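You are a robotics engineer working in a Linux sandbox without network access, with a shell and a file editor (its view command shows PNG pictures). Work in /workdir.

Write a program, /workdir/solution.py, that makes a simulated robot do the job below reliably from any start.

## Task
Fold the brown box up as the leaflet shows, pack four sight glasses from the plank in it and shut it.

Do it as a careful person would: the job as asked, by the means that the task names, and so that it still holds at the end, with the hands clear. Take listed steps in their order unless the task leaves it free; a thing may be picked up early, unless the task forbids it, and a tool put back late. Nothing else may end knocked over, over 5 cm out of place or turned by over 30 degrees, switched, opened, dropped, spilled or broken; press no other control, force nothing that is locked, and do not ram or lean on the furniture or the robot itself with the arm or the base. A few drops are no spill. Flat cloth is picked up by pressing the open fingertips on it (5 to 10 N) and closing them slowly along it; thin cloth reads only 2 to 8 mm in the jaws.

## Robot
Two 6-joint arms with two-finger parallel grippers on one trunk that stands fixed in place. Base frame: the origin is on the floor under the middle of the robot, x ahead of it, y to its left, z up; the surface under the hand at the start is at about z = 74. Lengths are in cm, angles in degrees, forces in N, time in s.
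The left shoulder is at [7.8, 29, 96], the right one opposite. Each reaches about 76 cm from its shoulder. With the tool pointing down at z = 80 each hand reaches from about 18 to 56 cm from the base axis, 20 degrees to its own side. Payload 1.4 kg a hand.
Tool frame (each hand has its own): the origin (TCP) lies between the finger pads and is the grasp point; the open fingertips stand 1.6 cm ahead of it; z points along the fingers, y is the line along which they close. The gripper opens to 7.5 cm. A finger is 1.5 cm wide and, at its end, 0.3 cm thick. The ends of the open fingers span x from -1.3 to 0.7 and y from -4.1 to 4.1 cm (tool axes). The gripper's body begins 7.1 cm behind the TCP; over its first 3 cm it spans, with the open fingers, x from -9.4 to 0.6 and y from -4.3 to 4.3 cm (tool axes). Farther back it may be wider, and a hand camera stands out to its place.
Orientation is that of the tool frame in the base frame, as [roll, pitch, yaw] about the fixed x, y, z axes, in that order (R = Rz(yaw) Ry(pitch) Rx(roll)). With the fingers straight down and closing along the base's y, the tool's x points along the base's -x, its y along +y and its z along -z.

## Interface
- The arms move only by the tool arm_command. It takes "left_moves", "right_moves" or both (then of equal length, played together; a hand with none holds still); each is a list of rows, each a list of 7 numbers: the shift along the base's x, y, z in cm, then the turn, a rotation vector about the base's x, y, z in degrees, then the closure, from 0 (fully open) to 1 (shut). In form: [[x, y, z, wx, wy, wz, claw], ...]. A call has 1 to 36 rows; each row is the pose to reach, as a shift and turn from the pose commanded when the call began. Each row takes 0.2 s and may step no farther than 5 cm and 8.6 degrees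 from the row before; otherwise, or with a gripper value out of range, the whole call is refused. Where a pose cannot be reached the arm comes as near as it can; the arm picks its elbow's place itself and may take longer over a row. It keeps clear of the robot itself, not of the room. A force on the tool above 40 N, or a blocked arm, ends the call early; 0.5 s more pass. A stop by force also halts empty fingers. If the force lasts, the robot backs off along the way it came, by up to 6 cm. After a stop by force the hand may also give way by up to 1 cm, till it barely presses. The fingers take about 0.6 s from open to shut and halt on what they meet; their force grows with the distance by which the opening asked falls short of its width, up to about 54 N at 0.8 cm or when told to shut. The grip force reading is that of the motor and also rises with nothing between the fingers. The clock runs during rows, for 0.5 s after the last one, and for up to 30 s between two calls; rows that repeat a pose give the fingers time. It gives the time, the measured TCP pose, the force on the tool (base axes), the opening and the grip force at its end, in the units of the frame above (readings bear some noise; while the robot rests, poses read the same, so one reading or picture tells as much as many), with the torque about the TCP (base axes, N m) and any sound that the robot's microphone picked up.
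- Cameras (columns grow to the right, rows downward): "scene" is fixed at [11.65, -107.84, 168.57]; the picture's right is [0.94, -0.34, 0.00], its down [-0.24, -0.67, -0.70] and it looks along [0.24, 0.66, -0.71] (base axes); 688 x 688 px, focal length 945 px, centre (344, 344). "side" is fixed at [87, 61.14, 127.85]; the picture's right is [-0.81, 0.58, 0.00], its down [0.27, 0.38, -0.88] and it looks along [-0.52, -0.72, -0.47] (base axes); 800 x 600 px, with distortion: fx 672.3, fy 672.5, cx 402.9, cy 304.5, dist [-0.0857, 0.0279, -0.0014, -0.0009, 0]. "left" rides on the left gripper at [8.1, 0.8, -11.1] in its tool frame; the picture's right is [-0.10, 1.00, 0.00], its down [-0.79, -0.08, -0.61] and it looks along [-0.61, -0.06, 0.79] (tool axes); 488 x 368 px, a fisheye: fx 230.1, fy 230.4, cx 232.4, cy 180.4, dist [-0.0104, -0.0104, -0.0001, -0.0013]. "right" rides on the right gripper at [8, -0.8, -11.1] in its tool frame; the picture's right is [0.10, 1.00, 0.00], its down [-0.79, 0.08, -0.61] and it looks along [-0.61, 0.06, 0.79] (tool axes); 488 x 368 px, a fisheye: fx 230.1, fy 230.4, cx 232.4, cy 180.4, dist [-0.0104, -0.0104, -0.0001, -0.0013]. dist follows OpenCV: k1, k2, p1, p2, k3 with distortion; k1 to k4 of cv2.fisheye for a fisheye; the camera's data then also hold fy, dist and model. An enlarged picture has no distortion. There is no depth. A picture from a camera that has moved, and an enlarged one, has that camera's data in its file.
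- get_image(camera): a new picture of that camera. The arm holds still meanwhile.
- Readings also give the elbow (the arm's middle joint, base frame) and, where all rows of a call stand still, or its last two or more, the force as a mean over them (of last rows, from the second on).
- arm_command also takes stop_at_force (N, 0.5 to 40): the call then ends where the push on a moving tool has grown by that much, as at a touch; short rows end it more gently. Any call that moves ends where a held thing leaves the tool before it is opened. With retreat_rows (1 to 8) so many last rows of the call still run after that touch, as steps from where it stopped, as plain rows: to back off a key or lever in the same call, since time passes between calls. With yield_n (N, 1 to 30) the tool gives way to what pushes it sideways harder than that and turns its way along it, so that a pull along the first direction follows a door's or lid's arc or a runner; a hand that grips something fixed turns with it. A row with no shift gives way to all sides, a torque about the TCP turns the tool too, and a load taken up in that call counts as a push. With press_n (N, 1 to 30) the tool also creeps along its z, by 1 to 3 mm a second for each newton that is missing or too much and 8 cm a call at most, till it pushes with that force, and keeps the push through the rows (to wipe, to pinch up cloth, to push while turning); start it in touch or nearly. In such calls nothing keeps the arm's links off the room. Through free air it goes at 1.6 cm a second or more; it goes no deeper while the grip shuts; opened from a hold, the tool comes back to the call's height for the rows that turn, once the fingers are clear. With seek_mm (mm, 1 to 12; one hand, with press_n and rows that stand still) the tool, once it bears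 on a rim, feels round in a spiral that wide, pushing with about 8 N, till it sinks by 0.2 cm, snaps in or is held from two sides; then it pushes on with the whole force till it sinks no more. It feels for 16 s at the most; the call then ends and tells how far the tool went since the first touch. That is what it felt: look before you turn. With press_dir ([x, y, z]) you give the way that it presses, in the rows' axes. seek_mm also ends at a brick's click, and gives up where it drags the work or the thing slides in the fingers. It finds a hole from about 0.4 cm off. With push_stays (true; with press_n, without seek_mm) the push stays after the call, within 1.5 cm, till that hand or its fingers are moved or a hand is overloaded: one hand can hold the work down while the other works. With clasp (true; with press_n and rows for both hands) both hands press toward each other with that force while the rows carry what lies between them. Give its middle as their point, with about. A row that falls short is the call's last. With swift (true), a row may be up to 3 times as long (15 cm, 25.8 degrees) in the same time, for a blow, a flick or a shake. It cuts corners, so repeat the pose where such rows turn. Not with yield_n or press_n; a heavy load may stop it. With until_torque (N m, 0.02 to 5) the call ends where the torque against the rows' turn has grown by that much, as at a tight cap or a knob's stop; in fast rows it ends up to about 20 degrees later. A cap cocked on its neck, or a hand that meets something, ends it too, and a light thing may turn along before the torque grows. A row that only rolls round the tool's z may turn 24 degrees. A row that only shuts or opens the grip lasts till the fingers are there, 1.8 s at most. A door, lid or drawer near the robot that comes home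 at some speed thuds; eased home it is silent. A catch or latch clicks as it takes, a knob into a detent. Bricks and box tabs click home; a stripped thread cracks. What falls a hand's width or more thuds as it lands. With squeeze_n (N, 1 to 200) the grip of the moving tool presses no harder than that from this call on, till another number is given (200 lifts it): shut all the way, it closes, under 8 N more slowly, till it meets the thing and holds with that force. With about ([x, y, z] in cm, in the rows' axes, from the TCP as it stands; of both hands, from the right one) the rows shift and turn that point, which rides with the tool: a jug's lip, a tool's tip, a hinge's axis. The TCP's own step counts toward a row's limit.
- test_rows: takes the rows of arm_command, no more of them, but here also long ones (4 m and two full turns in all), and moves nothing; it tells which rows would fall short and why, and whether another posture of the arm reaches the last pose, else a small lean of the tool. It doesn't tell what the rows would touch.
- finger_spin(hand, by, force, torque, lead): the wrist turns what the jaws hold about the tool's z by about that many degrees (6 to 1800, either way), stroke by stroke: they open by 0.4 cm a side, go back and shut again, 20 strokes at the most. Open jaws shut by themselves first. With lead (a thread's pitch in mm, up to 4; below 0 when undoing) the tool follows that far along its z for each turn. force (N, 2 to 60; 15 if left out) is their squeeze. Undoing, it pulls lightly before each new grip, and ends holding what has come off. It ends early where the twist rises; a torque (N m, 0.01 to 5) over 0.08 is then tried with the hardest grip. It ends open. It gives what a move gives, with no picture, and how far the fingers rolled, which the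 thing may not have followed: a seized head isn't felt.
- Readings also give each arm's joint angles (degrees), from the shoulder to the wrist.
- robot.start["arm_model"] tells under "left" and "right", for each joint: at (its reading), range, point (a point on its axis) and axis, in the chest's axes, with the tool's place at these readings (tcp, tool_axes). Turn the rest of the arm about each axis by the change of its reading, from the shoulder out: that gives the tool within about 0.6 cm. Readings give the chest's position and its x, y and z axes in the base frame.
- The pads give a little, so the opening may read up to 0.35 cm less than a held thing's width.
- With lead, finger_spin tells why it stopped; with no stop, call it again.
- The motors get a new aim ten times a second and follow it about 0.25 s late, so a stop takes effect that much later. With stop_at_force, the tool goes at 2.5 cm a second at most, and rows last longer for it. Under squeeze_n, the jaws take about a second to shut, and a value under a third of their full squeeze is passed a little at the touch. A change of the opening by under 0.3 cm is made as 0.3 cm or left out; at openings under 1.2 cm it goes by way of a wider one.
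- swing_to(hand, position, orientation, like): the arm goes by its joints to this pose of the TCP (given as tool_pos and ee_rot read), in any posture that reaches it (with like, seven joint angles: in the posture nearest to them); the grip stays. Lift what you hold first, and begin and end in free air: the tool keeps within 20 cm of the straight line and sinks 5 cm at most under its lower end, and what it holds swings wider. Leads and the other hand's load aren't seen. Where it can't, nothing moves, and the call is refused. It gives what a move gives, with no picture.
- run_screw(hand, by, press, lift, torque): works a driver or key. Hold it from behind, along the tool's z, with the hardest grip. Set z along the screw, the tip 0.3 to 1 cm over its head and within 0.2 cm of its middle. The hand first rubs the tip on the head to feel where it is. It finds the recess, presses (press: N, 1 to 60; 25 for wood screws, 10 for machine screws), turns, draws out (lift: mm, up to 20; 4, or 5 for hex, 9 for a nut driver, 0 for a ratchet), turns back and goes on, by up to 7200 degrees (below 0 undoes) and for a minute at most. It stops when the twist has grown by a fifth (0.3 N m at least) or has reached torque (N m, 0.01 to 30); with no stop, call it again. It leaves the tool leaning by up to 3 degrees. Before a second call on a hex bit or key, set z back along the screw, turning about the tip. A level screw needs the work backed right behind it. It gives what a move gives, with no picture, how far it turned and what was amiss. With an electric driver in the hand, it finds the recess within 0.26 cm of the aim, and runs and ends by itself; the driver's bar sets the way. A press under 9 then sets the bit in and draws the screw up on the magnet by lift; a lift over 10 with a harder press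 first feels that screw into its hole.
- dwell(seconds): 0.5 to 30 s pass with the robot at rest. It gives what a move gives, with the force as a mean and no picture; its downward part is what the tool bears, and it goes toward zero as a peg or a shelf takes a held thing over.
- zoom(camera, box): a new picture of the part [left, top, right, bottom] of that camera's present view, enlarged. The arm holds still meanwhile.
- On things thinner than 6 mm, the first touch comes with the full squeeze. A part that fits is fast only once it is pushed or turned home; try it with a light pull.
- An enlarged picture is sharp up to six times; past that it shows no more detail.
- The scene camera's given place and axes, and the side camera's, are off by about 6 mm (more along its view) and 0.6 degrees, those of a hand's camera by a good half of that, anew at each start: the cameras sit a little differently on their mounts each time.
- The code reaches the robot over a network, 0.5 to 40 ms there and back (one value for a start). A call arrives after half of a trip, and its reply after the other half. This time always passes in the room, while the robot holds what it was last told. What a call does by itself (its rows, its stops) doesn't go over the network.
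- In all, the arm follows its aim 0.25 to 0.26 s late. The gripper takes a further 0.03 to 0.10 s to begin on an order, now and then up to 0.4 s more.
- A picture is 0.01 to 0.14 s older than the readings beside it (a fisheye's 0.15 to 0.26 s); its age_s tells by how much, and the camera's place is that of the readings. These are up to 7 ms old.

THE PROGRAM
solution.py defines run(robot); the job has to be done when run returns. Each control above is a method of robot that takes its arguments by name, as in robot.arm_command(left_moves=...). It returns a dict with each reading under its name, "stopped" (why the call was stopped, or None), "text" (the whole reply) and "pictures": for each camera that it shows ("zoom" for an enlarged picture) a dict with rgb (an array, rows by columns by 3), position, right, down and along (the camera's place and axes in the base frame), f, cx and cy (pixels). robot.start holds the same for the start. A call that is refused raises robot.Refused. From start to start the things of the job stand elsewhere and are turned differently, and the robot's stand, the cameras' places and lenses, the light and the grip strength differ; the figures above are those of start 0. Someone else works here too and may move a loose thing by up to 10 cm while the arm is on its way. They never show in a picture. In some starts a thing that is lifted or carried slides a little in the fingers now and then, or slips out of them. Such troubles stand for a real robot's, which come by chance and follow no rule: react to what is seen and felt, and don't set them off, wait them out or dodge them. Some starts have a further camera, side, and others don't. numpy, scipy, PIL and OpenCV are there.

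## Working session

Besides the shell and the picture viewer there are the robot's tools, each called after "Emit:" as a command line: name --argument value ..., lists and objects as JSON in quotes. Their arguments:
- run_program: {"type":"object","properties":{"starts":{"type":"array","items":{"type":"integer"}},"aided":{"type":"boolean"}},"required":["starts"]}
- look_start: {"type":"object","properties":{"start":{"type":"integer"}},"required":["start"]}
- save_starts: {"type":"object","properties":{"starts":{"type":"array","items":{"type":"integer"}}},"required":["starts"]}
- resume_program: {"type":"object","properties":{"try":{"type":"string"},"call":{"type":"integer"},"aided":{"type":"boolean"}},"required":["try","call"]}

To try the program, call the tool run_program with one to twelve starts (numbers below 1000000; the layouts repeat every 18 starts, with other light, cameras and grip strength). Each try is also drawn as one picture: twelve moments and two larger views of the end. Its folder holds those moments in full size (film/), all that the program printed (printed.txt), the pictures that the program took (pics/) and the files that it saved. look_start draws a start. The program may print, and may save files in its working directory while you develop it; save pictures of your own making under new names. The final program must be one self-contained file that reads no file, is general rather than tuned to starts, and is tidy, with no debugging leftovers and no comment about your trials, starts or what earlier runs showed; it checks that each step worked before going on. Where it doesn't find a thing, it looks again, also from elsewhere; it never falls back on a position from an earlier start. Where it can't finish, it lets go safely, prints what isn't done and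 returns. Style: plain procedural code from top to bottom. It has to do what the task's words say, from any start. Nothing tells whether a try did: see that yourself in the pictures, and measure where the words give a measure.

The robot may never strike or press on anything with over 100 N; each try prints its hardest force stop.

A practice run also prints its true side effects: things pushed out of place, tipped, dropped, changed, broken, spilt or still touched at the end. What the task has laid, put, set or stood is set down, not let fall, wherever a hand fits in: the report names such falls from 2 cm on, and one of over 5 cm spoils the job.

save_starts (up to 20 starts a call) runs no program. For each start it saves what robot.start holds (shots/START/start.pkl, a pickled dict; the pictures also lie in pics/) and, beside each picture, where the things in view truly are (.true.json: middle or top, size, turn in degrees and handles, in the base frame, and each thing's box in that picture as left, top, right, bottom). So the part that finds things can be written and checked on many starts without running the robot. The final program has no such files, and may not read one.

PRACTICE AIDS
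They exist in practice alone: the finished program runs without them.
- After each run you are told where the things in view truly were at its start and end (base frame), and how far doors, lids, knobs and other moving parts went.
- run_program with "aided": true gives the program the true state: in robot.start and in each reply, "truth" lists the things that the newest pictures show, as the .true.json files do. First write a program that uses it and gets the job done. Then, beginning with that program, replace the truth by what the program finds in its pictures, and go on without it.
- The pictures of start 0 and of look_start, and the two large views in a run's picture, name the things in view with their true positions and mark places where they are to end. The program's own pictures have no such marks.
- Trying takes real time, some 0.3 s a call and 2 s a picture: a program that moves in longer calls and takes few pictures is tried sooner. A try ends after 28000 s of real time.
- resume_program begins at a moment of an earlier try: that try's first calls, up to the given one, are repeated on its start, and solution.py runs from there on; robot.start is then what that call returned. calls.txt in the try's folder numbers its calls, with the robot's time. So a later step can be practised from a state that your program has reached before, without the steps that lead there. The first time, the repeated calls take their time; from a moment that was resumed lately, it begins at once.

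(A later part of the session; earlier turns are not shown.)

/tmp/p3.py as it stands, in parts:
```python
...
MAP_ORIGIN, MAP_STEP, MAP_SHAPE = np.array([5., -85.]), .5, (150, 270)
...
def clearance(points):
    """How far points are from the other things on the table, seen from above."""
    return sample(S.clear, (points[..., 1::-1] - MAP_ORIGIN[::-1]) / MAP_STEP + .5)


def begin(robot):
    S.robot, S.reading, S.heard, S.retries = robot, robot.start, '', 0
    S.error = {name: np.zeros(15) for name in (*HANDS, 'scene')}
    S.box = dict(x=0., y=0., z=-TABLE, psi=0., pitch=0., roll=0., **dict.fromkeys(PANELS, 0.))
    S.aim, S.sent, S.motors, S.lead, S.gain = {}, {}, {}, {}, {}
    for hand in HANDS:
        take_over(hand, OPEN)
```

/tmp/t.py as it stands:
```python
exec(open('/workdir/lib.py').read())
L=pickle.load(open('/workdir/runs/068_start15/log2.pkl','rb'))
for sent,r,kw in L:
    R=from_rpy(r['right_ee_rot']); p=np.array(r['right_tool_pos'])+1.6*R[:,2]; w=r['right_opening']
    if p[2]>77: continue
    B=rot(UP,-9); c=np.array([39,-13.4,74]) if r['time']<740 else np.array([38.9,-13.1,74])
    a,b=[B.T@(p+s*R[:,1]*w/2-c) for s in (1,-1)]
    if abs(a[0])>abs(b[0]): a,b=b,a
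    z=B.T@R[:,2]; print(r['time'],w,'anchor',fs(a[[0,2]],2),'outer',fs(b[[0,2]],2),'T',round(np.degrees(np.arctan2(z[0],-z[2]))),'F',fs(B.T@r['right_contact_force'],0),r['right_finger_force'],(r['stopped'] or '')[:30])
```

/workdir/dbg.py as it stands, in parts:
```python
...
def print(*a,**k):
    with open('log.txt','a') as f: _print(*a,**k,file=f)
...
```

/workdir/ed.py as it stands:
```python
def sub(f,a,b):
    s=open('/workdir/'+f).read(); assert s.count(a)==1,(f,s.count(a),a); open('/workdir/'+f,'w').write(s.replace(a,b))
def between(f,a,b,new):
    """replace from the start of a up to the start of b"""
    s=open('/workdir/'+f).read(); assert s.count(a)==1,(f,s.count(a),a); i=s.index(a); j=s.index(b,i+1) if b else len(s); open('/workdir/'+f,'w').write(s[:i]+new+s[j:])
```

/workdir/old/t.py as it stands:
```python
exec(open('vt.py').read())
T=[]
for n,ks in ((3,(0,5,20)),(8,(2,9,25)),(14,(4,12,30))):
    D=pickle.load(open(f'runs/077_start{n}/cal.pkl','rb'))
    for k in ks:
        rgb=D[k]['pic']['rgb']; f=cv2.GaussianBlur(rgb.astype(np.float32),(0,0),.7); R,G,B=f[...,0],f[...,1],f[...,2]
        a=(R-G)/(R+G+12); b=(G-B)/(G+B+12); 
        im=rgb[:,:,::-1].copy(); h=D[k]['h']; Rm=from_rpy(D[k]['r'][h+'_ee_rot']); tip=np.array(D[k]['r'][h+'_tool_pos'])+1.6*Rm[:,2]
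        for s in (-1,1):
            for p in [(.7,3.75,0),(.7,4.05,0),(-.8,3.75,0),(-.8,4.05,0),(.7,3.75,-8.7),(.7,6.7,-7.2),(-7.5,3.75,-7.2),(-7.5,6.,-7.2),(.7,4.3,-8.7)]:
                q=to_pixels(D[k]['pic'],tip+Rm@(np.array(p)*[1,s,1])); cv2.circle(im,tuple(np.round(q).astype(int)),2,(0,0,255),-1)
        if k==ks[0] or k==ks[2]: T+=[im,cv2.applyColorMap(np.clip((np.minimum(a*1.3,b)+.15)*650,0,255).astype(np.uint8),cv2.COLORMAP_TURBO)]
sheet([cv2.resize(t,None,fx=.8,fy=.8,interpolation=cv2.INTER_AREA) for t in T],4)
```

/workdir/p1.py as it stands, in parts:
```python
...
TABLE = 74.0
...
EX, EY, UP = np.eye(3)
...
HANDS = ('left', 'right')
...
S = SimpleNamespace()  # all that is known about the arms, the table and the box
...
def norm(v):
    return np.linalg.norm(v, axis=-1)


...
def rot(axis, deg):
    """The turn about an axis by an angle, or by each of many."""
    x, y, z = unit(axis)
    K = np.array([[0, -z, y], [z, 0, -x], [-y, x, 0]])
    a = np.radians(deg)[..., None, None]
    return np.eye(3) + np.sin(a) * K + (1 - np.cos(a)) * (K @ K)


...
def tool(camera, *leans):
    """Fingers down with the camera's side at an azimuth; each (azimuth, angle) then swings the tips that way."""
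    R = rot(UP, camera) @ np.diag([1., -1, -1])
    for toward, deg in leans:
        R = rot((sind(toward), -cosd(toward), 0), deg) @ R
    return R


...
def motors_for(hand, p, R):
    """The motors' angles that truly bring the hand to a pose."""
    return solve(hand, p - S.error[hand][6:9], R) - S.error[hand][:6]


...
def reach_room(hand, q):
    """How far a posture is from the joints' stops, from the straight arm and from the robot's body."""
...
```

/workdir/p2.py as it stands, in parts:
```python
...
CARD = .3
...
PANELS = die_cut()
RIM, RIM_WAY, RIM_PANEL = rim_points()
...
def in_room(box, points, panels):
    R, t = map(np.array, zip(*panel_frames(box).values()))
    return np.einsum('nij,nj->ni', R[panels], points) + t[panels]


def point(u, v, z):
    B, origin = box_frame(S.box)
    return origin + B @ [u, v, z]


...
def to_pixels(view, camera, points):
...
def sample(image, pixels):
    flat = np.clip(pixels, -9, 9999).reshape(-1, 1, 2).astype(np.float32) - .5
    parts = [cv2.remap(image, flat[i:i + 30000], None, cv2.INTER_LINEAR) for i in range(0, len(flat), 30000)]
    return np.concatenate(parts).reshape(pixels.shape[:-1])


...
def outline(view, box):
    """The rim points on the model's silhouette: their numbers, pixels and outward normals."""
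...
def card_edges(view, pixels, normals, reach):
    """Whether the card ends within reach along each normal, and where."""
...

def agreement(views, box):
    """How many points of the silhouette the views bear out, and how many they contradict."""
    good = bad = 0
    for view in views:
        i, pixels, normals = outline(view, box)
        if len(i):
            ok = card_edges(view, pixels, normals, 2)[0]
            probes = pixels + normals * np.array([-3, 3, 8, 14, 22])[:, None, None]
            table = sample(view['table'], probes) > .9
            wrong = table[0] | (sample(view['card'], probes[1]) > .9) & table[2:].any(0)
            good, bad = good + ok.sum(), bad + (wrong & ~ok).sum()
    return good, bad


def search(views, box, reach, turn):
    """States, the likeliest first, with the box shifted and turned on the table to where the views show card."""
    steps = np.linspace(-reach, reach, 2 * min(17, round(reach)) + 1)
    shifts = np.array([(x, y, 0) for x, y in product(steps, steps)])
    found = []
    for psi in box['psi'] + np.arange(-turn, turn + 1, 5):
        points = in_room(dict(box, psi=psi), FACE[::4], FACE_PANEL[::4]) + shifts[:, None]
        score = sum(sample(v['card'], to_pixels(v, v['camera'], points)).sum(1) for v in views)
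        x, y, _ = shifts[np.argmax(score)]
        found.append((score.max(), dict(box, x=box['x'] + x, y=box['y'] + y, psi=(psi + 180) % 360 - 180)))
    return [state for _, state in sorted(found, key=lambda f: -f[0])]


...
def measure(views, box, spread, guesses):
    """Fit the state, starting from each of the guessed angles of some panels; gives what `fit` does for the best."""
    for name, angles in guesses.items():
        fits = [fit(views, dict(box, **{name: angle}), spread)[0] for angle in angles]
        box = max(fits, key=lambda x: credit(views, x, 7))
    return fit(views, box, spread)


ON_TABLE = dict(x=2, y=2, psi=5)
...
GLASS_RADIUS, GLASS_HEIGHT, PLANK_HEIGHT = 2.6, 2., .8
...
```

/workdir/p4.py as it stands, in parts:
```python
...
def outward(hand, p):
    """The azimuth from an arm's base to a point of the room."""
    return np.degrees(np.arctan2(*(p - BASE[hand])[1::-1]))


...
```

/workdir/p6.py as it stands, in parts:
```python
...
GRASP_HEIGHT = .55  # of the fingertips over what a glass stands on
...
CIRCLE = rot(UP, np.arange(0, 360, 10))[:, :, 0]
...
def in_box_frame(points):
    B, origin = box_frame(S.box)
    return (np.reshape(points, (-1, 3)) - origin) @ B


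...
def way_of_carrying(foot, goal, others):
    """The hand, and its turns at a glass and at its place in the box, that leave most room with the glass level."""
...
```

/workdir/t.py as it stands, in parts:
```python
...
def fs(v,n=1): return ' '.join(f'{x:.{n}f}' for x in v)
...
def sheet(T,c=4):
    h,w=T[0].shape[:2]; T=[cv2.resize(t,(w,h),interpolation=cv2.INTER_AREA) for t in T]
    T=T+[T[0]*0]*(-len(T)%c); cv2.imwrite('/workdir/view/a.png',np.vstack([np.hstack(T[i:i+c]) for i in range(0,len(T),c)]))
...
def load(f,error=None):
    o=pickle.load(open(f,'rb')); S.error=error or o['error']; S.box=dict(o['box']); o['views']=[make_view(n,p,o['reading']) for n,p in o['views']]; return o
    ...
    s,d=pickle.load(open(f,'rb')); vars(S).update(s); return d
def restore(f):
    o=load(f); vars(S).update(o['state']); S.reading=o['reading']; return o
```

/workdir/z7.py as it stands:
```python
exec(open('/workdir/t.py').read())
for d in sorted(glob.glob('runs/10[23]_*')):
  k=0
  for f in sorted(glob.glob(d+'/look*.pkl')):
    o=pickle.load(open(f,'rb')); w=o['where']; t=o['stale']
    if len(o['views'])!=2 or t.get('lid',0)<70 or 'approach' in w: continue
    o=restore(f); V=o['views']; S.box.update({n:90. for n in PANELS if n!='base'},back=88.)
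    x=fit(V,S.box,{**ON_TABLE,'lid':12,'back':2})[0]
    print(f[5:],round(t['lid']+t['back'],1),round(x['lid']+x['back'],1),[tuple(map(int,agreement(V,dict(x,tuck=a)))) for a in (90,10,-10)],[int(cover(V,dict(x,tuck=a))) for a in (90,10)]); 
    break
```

```bash
cd /workdir; python3 - <<'E'
from ed import *
between('p2.py','def agreement(','def search(','''def agreement(views, box):
    """How many points of the silhouette the views bear out, and how many they contradict."""
    good = bad = 0
    for view in views:
        i, pixels, normals = outline(view, box)
        if len(i):
            ok = card_edges(view, pixels, normals, 2)[0]
            eye = view['camera'][0]
            rays = in_room(box, RIM[i], RIM_PANEL[i]) - eye
            bare = clearance(eye + rays * (TABLE - eye[2]) / np.minimum(rays[:, 2:], -.1)) > 1.5  # no plank behind
            probes = pixels + normals * np.array([-3, 3, 8, 14, 22])[:, None, None]
            table = sample(view['table'], probes) > .9
            wrong = table[0] | (sample(view['card'], probes[1]) > .9) & table[2:].any(0) & bare
            good, bad = good + ok.sum(), bad + (wrong & ~ok).sum()
    return good, bad


''')
sub('p3.py',"    S.aim, S.sent, S.motors, S.lead, S.gain = {}, {}, {}, {}, {}\n","    S.aim, S.sent, S.motors, S.lead, S.gain = {}, {}, {}, {}, {}\n    S.clear = np.full(MAP_SHAPE, 99, np.float32)\n")
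sub('t.py',"def restore(f):\n    o=load(f);","def restore(f):\n    S.clear=pickle.load(open(glob.glob(os.path.dirname(f)+'/cp*calibrate*')[0],'rb'))[0]['clear']; o=load(f);")
E
python3 z7.py | tail -9; cat > z9.py <<'E'
exec(open('/workdir/t.py').read())
T=[]
for run,calls in ((38,(789,792)),(43,(926,929)),(47,(907,910))):
    o=restore(f'runs/103_start{run}/look{calls[0]:04d}.pkl'); V=o['views']
    f2=min(f for f in glob.glob(f'runs/103_start{run}/look*.pkl') if int(f[-8:-4])>calls[0]); V+=restore(f2)['views']
    for v in V:
        im=v['picture']['rgb'][:,:,::-1]
        if v['name']=='scene': im=im[60:430,20:510]
        T.append(im.copy())
sheet(T,3)
for f in sorted(glob.glob('runs/103_start47/look09*.pkl')):
    o=restore(f)
    if 'survey' in o['where'] and len(o['views'])==2: print(f[-8:],[tuple(map(int,agreement([v],S.box))) for v in o['views']],measure(o['views'],S.box,{**ON_TABLE,'back':5},{})[2])
E
python3 z9.py
```

```text
102_start33/look0945.pkl 172.9 173.2 [(610, 2), (608, 1), (600, 2)] [14044, 14551]
102_start34/look1091.pkl 182.3 179.5 [(651, 3), (651, 3), (651, 3)] [12809, 13136]
102_start35/look0927.pkl 182.3 177.8 [(785, 2), (703, 6), (703, 5)] [12528, 12627]
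103_start38/look0852.pkl 182.4 180.2 [(696, 1), (637, 20), (628, 14)] [11751, 11555]
103_start40/look1008.pkl 182.4 179.5 [(632, 3), (632, 3), (632, 3)] [12722, 13044]
103_start45/look1030.pkl 182.3 180.8 [(542, 1), (544, 1), (543, 1)] [11997, 12152]
103_start46/look0851.pkl 182.3 180.2 [(383, 2), (383, 2), (388, 5)] [12467, 12685]
103_start48/look0781.pkl 182.3 180.8 [(476, 1), (476, 1), (476, 1)] [12585, 12794]
103_start49/look0947.pkl 182.3 179.9 [(584, 1), (584, 1), (584, 2)] [12622, 12913]
0907.pkl [(48, 6), (303, 0)] True
0922.pkl [(93, 0), (199, 3)] True
0938.pkl [(169, 1), (201, 2)] True
0967.pkl [(132, 1), (183, 2)] True
0983.pkl [(163, 0), (178, 0)] True
0999.pkl [(215, 0), (205, 2)] True
```

View /workdir/view/a.png

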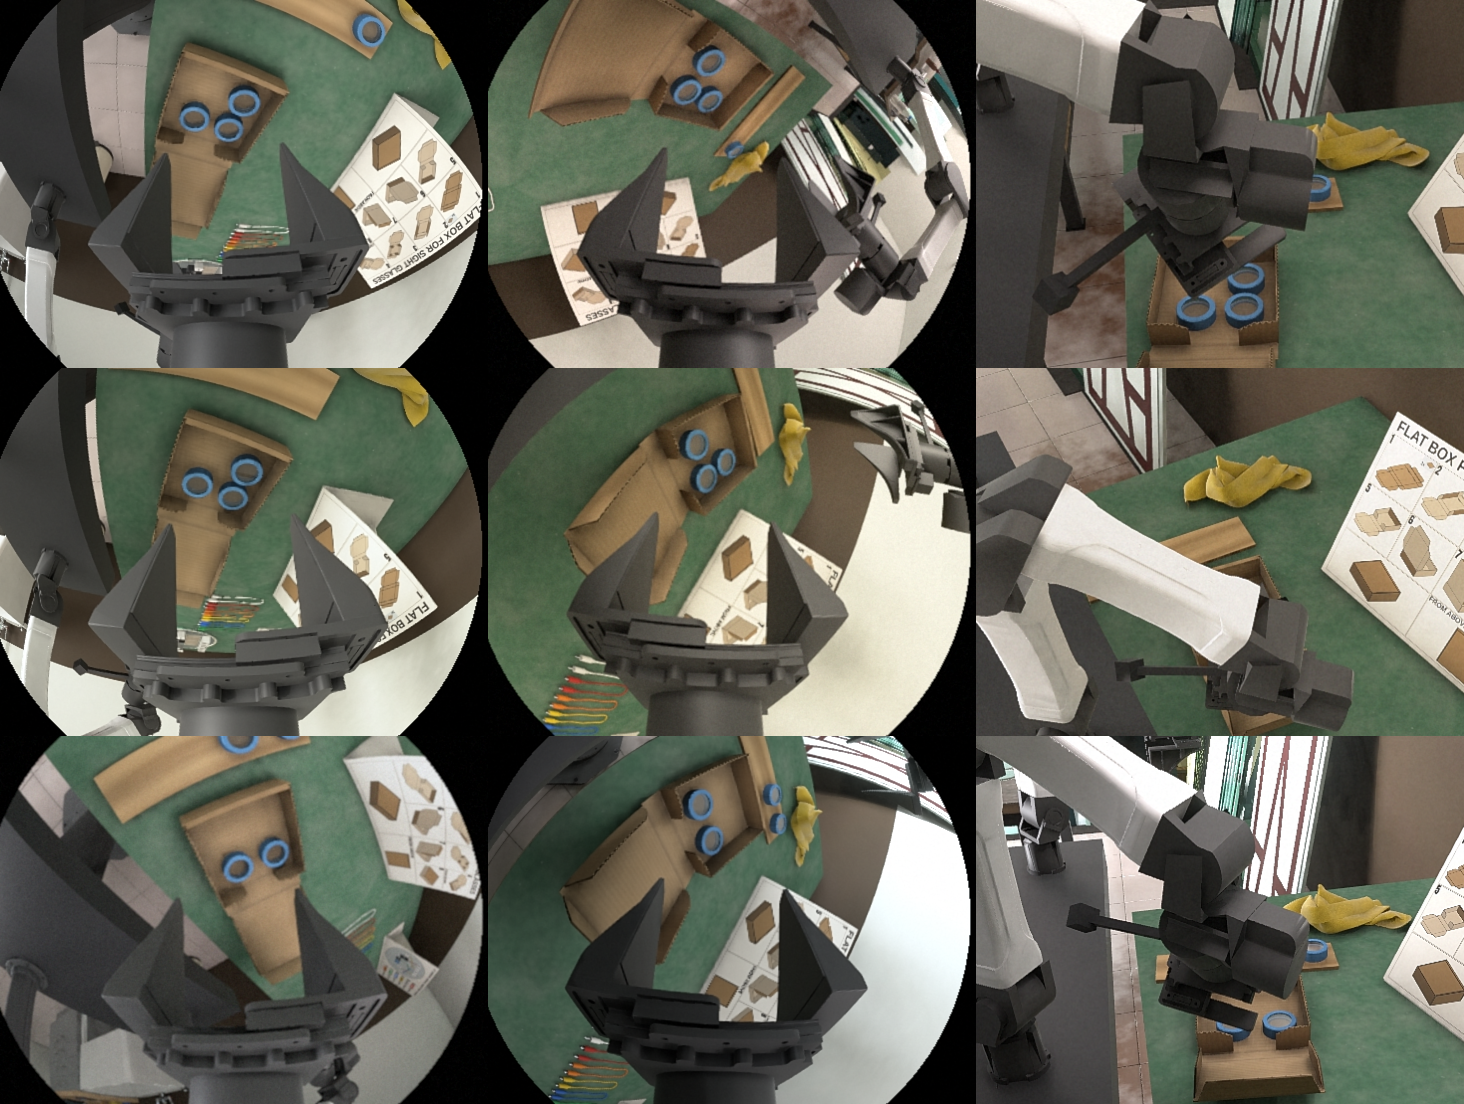

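```bash
cd /workdir; cat > z10.py <<'E'
exec(open('/workdir/t.py').read())
for run,n,g in (('103_start50',723,(21.5,14.1)),('103_start43',843,(21.6,7.3)),('103_start41',None,(22.9,15.8)),('102_start32',None,(21.5,14.1)),('102_start23',None,(22.9,15.8))):
    f=f'runs/{run}/look{n:04d}.pkl' if n else sorted(glob.glob(f'runs/{run}/look*'))[-1]
    restore(f)
    if not n: S.box.update({name: 90. for name in PANELS if name.endswith(' ear') or name in ('far','near','front','top','inner')},x=38,y=-12,psi=-10,z=0,pitch=0,roll=0,back=24,lid=0)
    foot=np.array([*g,74.8]); goal=point(-3.3,3.1,CARD); offs=np.arange(-120,121,10); o=[]
    for hand in HANDS:
        for lean in (-20,-10,0,12,22,32,42,52):
            r=[]
            for p in (foot,goal):
                R = rot(UP, outward(hand, p) + offs) @ tool(180, (0, lean))
                q = np.array([motors_for(hand, p + (GRASP_HEIGHT + h) * UP, R) for h in (0, 7)]); rr=reach_room(hand,q).min(0); r.append((rr.max(),offs[rr.argmax()]))
            o.append(f'{hand[0]}{lean}:{r[0][0]:.1f}@{r[0][1]}/{r[1][0]:.0f}')
    h,R,R2=way_of_carrying(foot,goal,[]); q=motors_for(h,foot+.55*UP,R)
    print(run,h,R[:,2].round(2),reach_room(h,q).round(1),fs(q,0),'|',*o)
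E
python3 z10.py
```

```text
103_start50 left [-0.43 -0.42 -0.8 ] 2.7 -27 19 141 31 -37 -110 | l-20:5.3@70/17 l-10:4.1@60/14 l0:2.9@50/13 l12:1.0@40/14 l22:1.3@-80/14 l32:2.2@-90/14 l42:2.8@-80/15 l52:2.9@-70/16 r-20:5.5@-110/18 r-10:3.8@-80/16 r0:2.9@-40/16 r12:2.1@20/15 r22:2.0@20/15 r32:2.4@70/15 r42:4.1@80/16 r52:5.9@80/16
103_start43 left [-0.43 -0.42 -0.8 ] 2.5 -40 22 135 24 -39 -95 | l-20:4.9@80/16 l-10:4.1@70/15 l0:2.9@60/12 l12:0.9@50/13 l22:1.0@-60/13 l32:2.0@-80/13 l42:3.3@-90/14 l52:4.0@-80/15 r-20:6.1@-70/17 r-10:5.4@-40/16 r0:3.5@-40/15 r12:2.4@20/15 r22:2.4@20/15 r32:2.6@70/15 r42:4.5@90/15 r52:6.0@80/16
103_start41 left [-0.09 -0.52 -0.85] 2.8 -27 7 156 3 -30 -69 | l-20:5.5@80/16 l-10:4.1@90/14 l0:2.9@90/12 l12:2.3@-50/13 l22:2.4@-50/14 l32:2.8@-60/14 l42:3.4@-80/14 l52:3.6@-70/15 r-20:6.7@-100/18 r-10:4.9@-110/16 r0:3.1@-110/15 r12:2.4@20/15 r22:2.8@30/15 r32:3.3@80/15 r42:5.1@80/15 r52:6.7@80/16
102_start32 left [-0.43 -0.42 -0.8 ] 2.4 -27 20 141 30 -37 -110 | l-20:5.2@70/17 l-10:3.7@70/14 l0:2.6@60/13 l12:0.7@50/13 l22:1.0@-80/14 l32:1.9@-90/14 l42:2.6@-80/15 l52:2.8@-70/16 r-20:5.1@-110/18 r-10:3.5@-80/16 r0:2.8@-40/15 r12:1.7@20/15 r22:1.7@20/15 r32:2.1@70/15 r42:3.6@80/16 r52:5.4@80/16
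102_start23 left [-0.09 -0.52 -0.85] 2.7 -27 6 156 2 -30 -70 | l-20:5.5@80/16 l-10:4.0@90/14 l0:2.8@90/12 l12:2.2@-50/13 l22:2.3@-50/14 l32:2.7@-60/14 l42:3.3@-80/14 l52:3.5@-70/15 r-20:6.8@-100/18 r-10:5.0@-110/16 r0:3.2@-110/15 r12:2.6@20/15 r22:2.8@30/15 r32:3.4@80/15 r42:5.2@80/15 r52:6.8@80/16
```

```bash
cd /workdir; cat > z11.py <<'E'
exec(open('/workdir/t.py').read())
def peaks(view, floor):
    xs, ys = np.arange(10, 75, .15), np.arange(-45, 50, .15)
    grid = np.stack(np.meshgrid(xs, ys, TABLE + floor + GLASS_HEIGHT, indexing='ij'), -1)[:, :, 0]
    r = np.hypot(*np.mgrid[-22:23, -22:23]) * .15
    ring, rest = np.abs(r - GLASS_RADIUS + .3) < .25, (np.abs(r - GLASS_RADIUS - .4) < .25) | (r < 1.3)
    kernel = np.float32(ring / ring.sum() - rest / rest.sum()); im=sample(view['blue'], to_pixels(view, view['camera'], grid))
    score = cv2.filter2D(im, -1, kernel); out=[]
    while score.max() > .05:
        m = grid[np.unravel_index(np.argmax(score), score.shape)]
        around=sample(view['blue'],to_pixels(view,view['camera'],m+CIRCLE*(GLASS_RADIUS-.3)))
        out.append((m,score.max(),(around>.1).mean())); score[norm(grid - m) < 1.8 * GLASS_RADIUS] = 0
    return out
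rows={}
for f in sorted(glob.glob('runs/10[23]_*/look*.pkl')):
    o=pickle.load(open(f,'rb'))
    if 'survey_gl' in o['where'] and len(o['views'])==2 or 'glass_near' in o['where']:
        o=restore(f); v=o['views'][0]; G=np.array([g['centre'] for g in o['glasses']] or [[0,0,0]])
        kind='near' if 'glass_near' in o['where'] else 'box'
        for m,s,c in peaks(v,CARD if kind=='box' else PLANK_HEIGHT):
            if kind=='box' and np.abs(in_box_frame(m)[0,:2]).max()>8: continue
            if kind=='near' and norm(m-v['camera'][0])>32: continue
            real=norm(G[:,:2]-m[:2]).min()<2
            rows.setdefault((kind,real),[]).append((s,c))
for k,r in rows.items():
    r=np.array(r); print(k,len(r),'score',np.percentile(r[:,0],[0,3,10,50,90,100]).round(2),'cover',np.percentile(r[:,1],[0,3,10,50,90,100]).round(2))
E
python3 z11.py
```

```text
('near', np.True_) 213 score [0.07 0.14 0.22 0.52 0.62 0.72] cover [0.17 0.25 0.48 1.   1.   1.  ]
('near', np.False_) 142 score [0.05 0.05 0.05 0.07 0.4  0.52] cover [0.14 0.17 0.22 0.31 1.   1.  ]
('box', np.True_) 201 score [0.4  0.43 0.44 0.47 0.52 0.57] cover [1. 1. 1. 1. 1. 1.]
('box', np.False_) 4 score [0.05 0.05 0.05 0.28 0.52 0.52] cover [0.22 0.24 0.27 0.69 1.   1.  ]
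```

```bash
cd /workdir; for s in 36 41 42 49; do echo "## $s"; sed -n '/turn_ears_in done/,$p' runs/103_start$s/log.txt | grep -v "^\[" | sed 's/succeeds:[0-9]* make_front:[0-9]*//; s/stopped in row//; s/|r [-0-9 ]*//; s/  */ /g' | cut -c1-125 | head -13; grep -B3 "turn_ears_in done" runs/103_start$s/log.txt | grep stock | tail -1 | cut -c1-120; done
```

```text
## 36
-- turn_ears_in done #431 t599 cpu 11
== see approach:1008 #436 t610 box 38.9 -20.1 -9 (e -0.30 -0.13 0.4) Ffe 92(88)
 pinch r 8.36 -3.88 1.19 |e -0.2 0.1 -0.2 |F -1 -0 -0 | 0.21 53.7
== 90 #453 t635 box 37.9 -19.7 -8 tilt 4 F 92 fr 91 top 3
 l -4.32 9.02 6.33 |e -0.3 0.4 -0.7 |F -2 3 -0 | 0.0 41.4
== shut #460 t645 box 38.5 -21.8 -5 (e 0.10 1.57 -3.6) Ffe 110 Nfe 110 top 78
 l -0.23 6.50 4.67 |e 3.8 -1.8 3.3 |F -1 1 20 | 0.0 41.6
Trouble: the inner wall has not rolled over the ears
== trouble #461 t645 box 38.5 -21.8 -5 (e 0.10 1.57 -3.6)
== see take_stock:829 #470 t661 box 36.8 -25.3 1 (e -0.24 0.11 -0.5) Nfe 89(88) top 45(35) in 1(9)
== stock #470 t661 box 36.8 -25.3 1 (e -0.24 0.11 -0.5) top 45(35) in 1(9)
== see approach:1008 #477 t684 box 36.8 -25.3 1 (e -0.14 -0.11 -0.0) F 80(78) Ffe 92(96) fr 52(55) top 45(35) in 1(9)
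 pinch r -8.31 -2.06 1.29 |e 0.1 -0.1 -0.1 |F 0 -0 -0 | 0.21 54.0
== stock #431 t599 box 38.9 -20.1 -9 (e -0.24 -0.05 -0.1)
## 41
-- turn_ears_in done #552 t732 cpu 11
== see approach:1008 #557 t744 box 38.2 -13.3 -21 (e -0.41 -0.15 1.1) Ffe 92(100)
 pinch r 8.28 -3.94 1.32 |e -0.0 0.1 -0.1 |F -1 -0 2 | 0.23 50.4
== 90 #576 t768 box 38.0 -13.0 -19 tilt 3 F 92 Nfe 90 fr 90 bk 3
 l -4.56 8.95 6.38 |e -0.6 0.3 -0.6 |F -1 3 -1 | 0.0 39.3
 STOP 579 3 (left hand): the force on the tool passed i roll_front:1314
 STOP 580 5 (left hand): the force on the tool passed i roll_front:1314
 STOP 581 5 (left hand): the force on the tool passed i roll_front:1314
 STOP 582 5 (left hand): the force on the tool passed i roll_front:1315
== shut #583 t777 box 38.3 -15.7 -17 (e -0.51 2.25 -2.9) N 84 Ffe 121 Nfe 113 top 79
 l -3.11 6.33 5.01 |e 0.0 0.0 0.0 |F -7 5 13 | 0.84 0.0
== see click_tabs:1333 #595 t792 box 38.1 -17.7 -17 (e -0.61 -0.19 0.5) F 86(88) N 81(88) Ffe 92(90) Nfe 85(90) fr 57(90) top
== sq 15 #614 t815 box 38.7 -18.8 -11 (e -1.21 0.91 -5.5) F 92 fr 45
== stock #552 t732 box 38.2 -13.3 -21 (e -0.78 0.01 0.6)
## 42
-- turn_ears_in done #660 t881 cpu 11
== see approach:1008 #664 t891 box 39.2 -16.4 -4 (e 0.32 -0.45 -0.3) F 77(76) Ffe 91(96)
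 pinch r 8.51 -3.97 1.44 |e -0.1 0.0 0.0 |F -4 -1 1 | 0.19 59.8
== 90 #681 t915 box 38.8 -15.8 -4 tilt 4 F 92 fr 91 bk 3
 l -4.58 9.40 5.92 |e -0.6 0.7 -1.1 |F -1 4 -2 | 0.0 45.2
 STOP 684 3 (left hand): the force on the tool passed i roll_front:1314
 STOP 685 5 (left hand): the force on the tool passed i roll_front:1314
 STOP 686 6 (left hand): the force on the tool passed i roll_front:1314
 STOP 687 5 (left hand): the force on the tool passed i roll_front:1315
== shut #688 t924 box 39.9 -18.2 -1 (e -0.38 1.35 -3.3) N 85 Ffe 114 Nfe 114 top 82
 l -3.19 6.19 5.20 |e 0.0 0.0 0.0 |F -6 2 13 | 0.0 0.0
Trouble: the inner wall has not rolled over the ears
== trouble #689 t924 box 39.9 -18.2 -1 (e -0.38 1.35 -3.3)
== stock #660 t881 box 39.2 -16.4 -4 (e 0.18 -0.50 -0.4)
## 49
-- turn_ears_in done #538 t704 cpu 9
== see approach:1008 #544 t714 box 38.9 -20.5 -6 (e 0.38 0.73 1.3) Ffe 92(104)
 pinch r 8.56 -4.03 1.31 |e -0.0 -0.0 -0.1 |F -3 1 0 | 0.2 56.3
== 90 #561 t738 box 38.1 -20.5 -5 (e 1.18 0.73 0.3) F 89 fr 90 top 6 in 4
 l -4.01 8.37 7.37 |e -0.0 -0.3 0.4 |F 0 1 0 | 0.0 41.8
 STOP 565 3 (left hand): the held thing left the tool; roll_front:1314
 STOP 567 1 (left hand): the held thing left the tool; roll_front:1314
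 STOP 568 1 (left hand): the held thing left the tool; roll_front:1314
== shut #571 t751 box 38.1 -20.4 -5 (e 1.18 0.63 0.3) N 87 top 57 in 122
 l -3.48 8.22 1.43 |e 0.5 -0.1 0.0 |F 1 -4 -0 | 0.84 39.4
== see click_tabs:1333 #581 t763 box 39.1 -14.6 -5 tilt 2 top 58(75) in 121(105)
 SHORT right hand out of reach, approached as far as the arm can row 23 (row 23: the arm would meet the other arm; short by 0
== sq 15 #602 t790 box 38.9 -14.2 -6 (e 1.09 0.19 2.3) Ffe 90 top 72 in 108
== stock #538 t704 box 38.9 -20.5 -6 (e 0.50 0.77 1.2)
```

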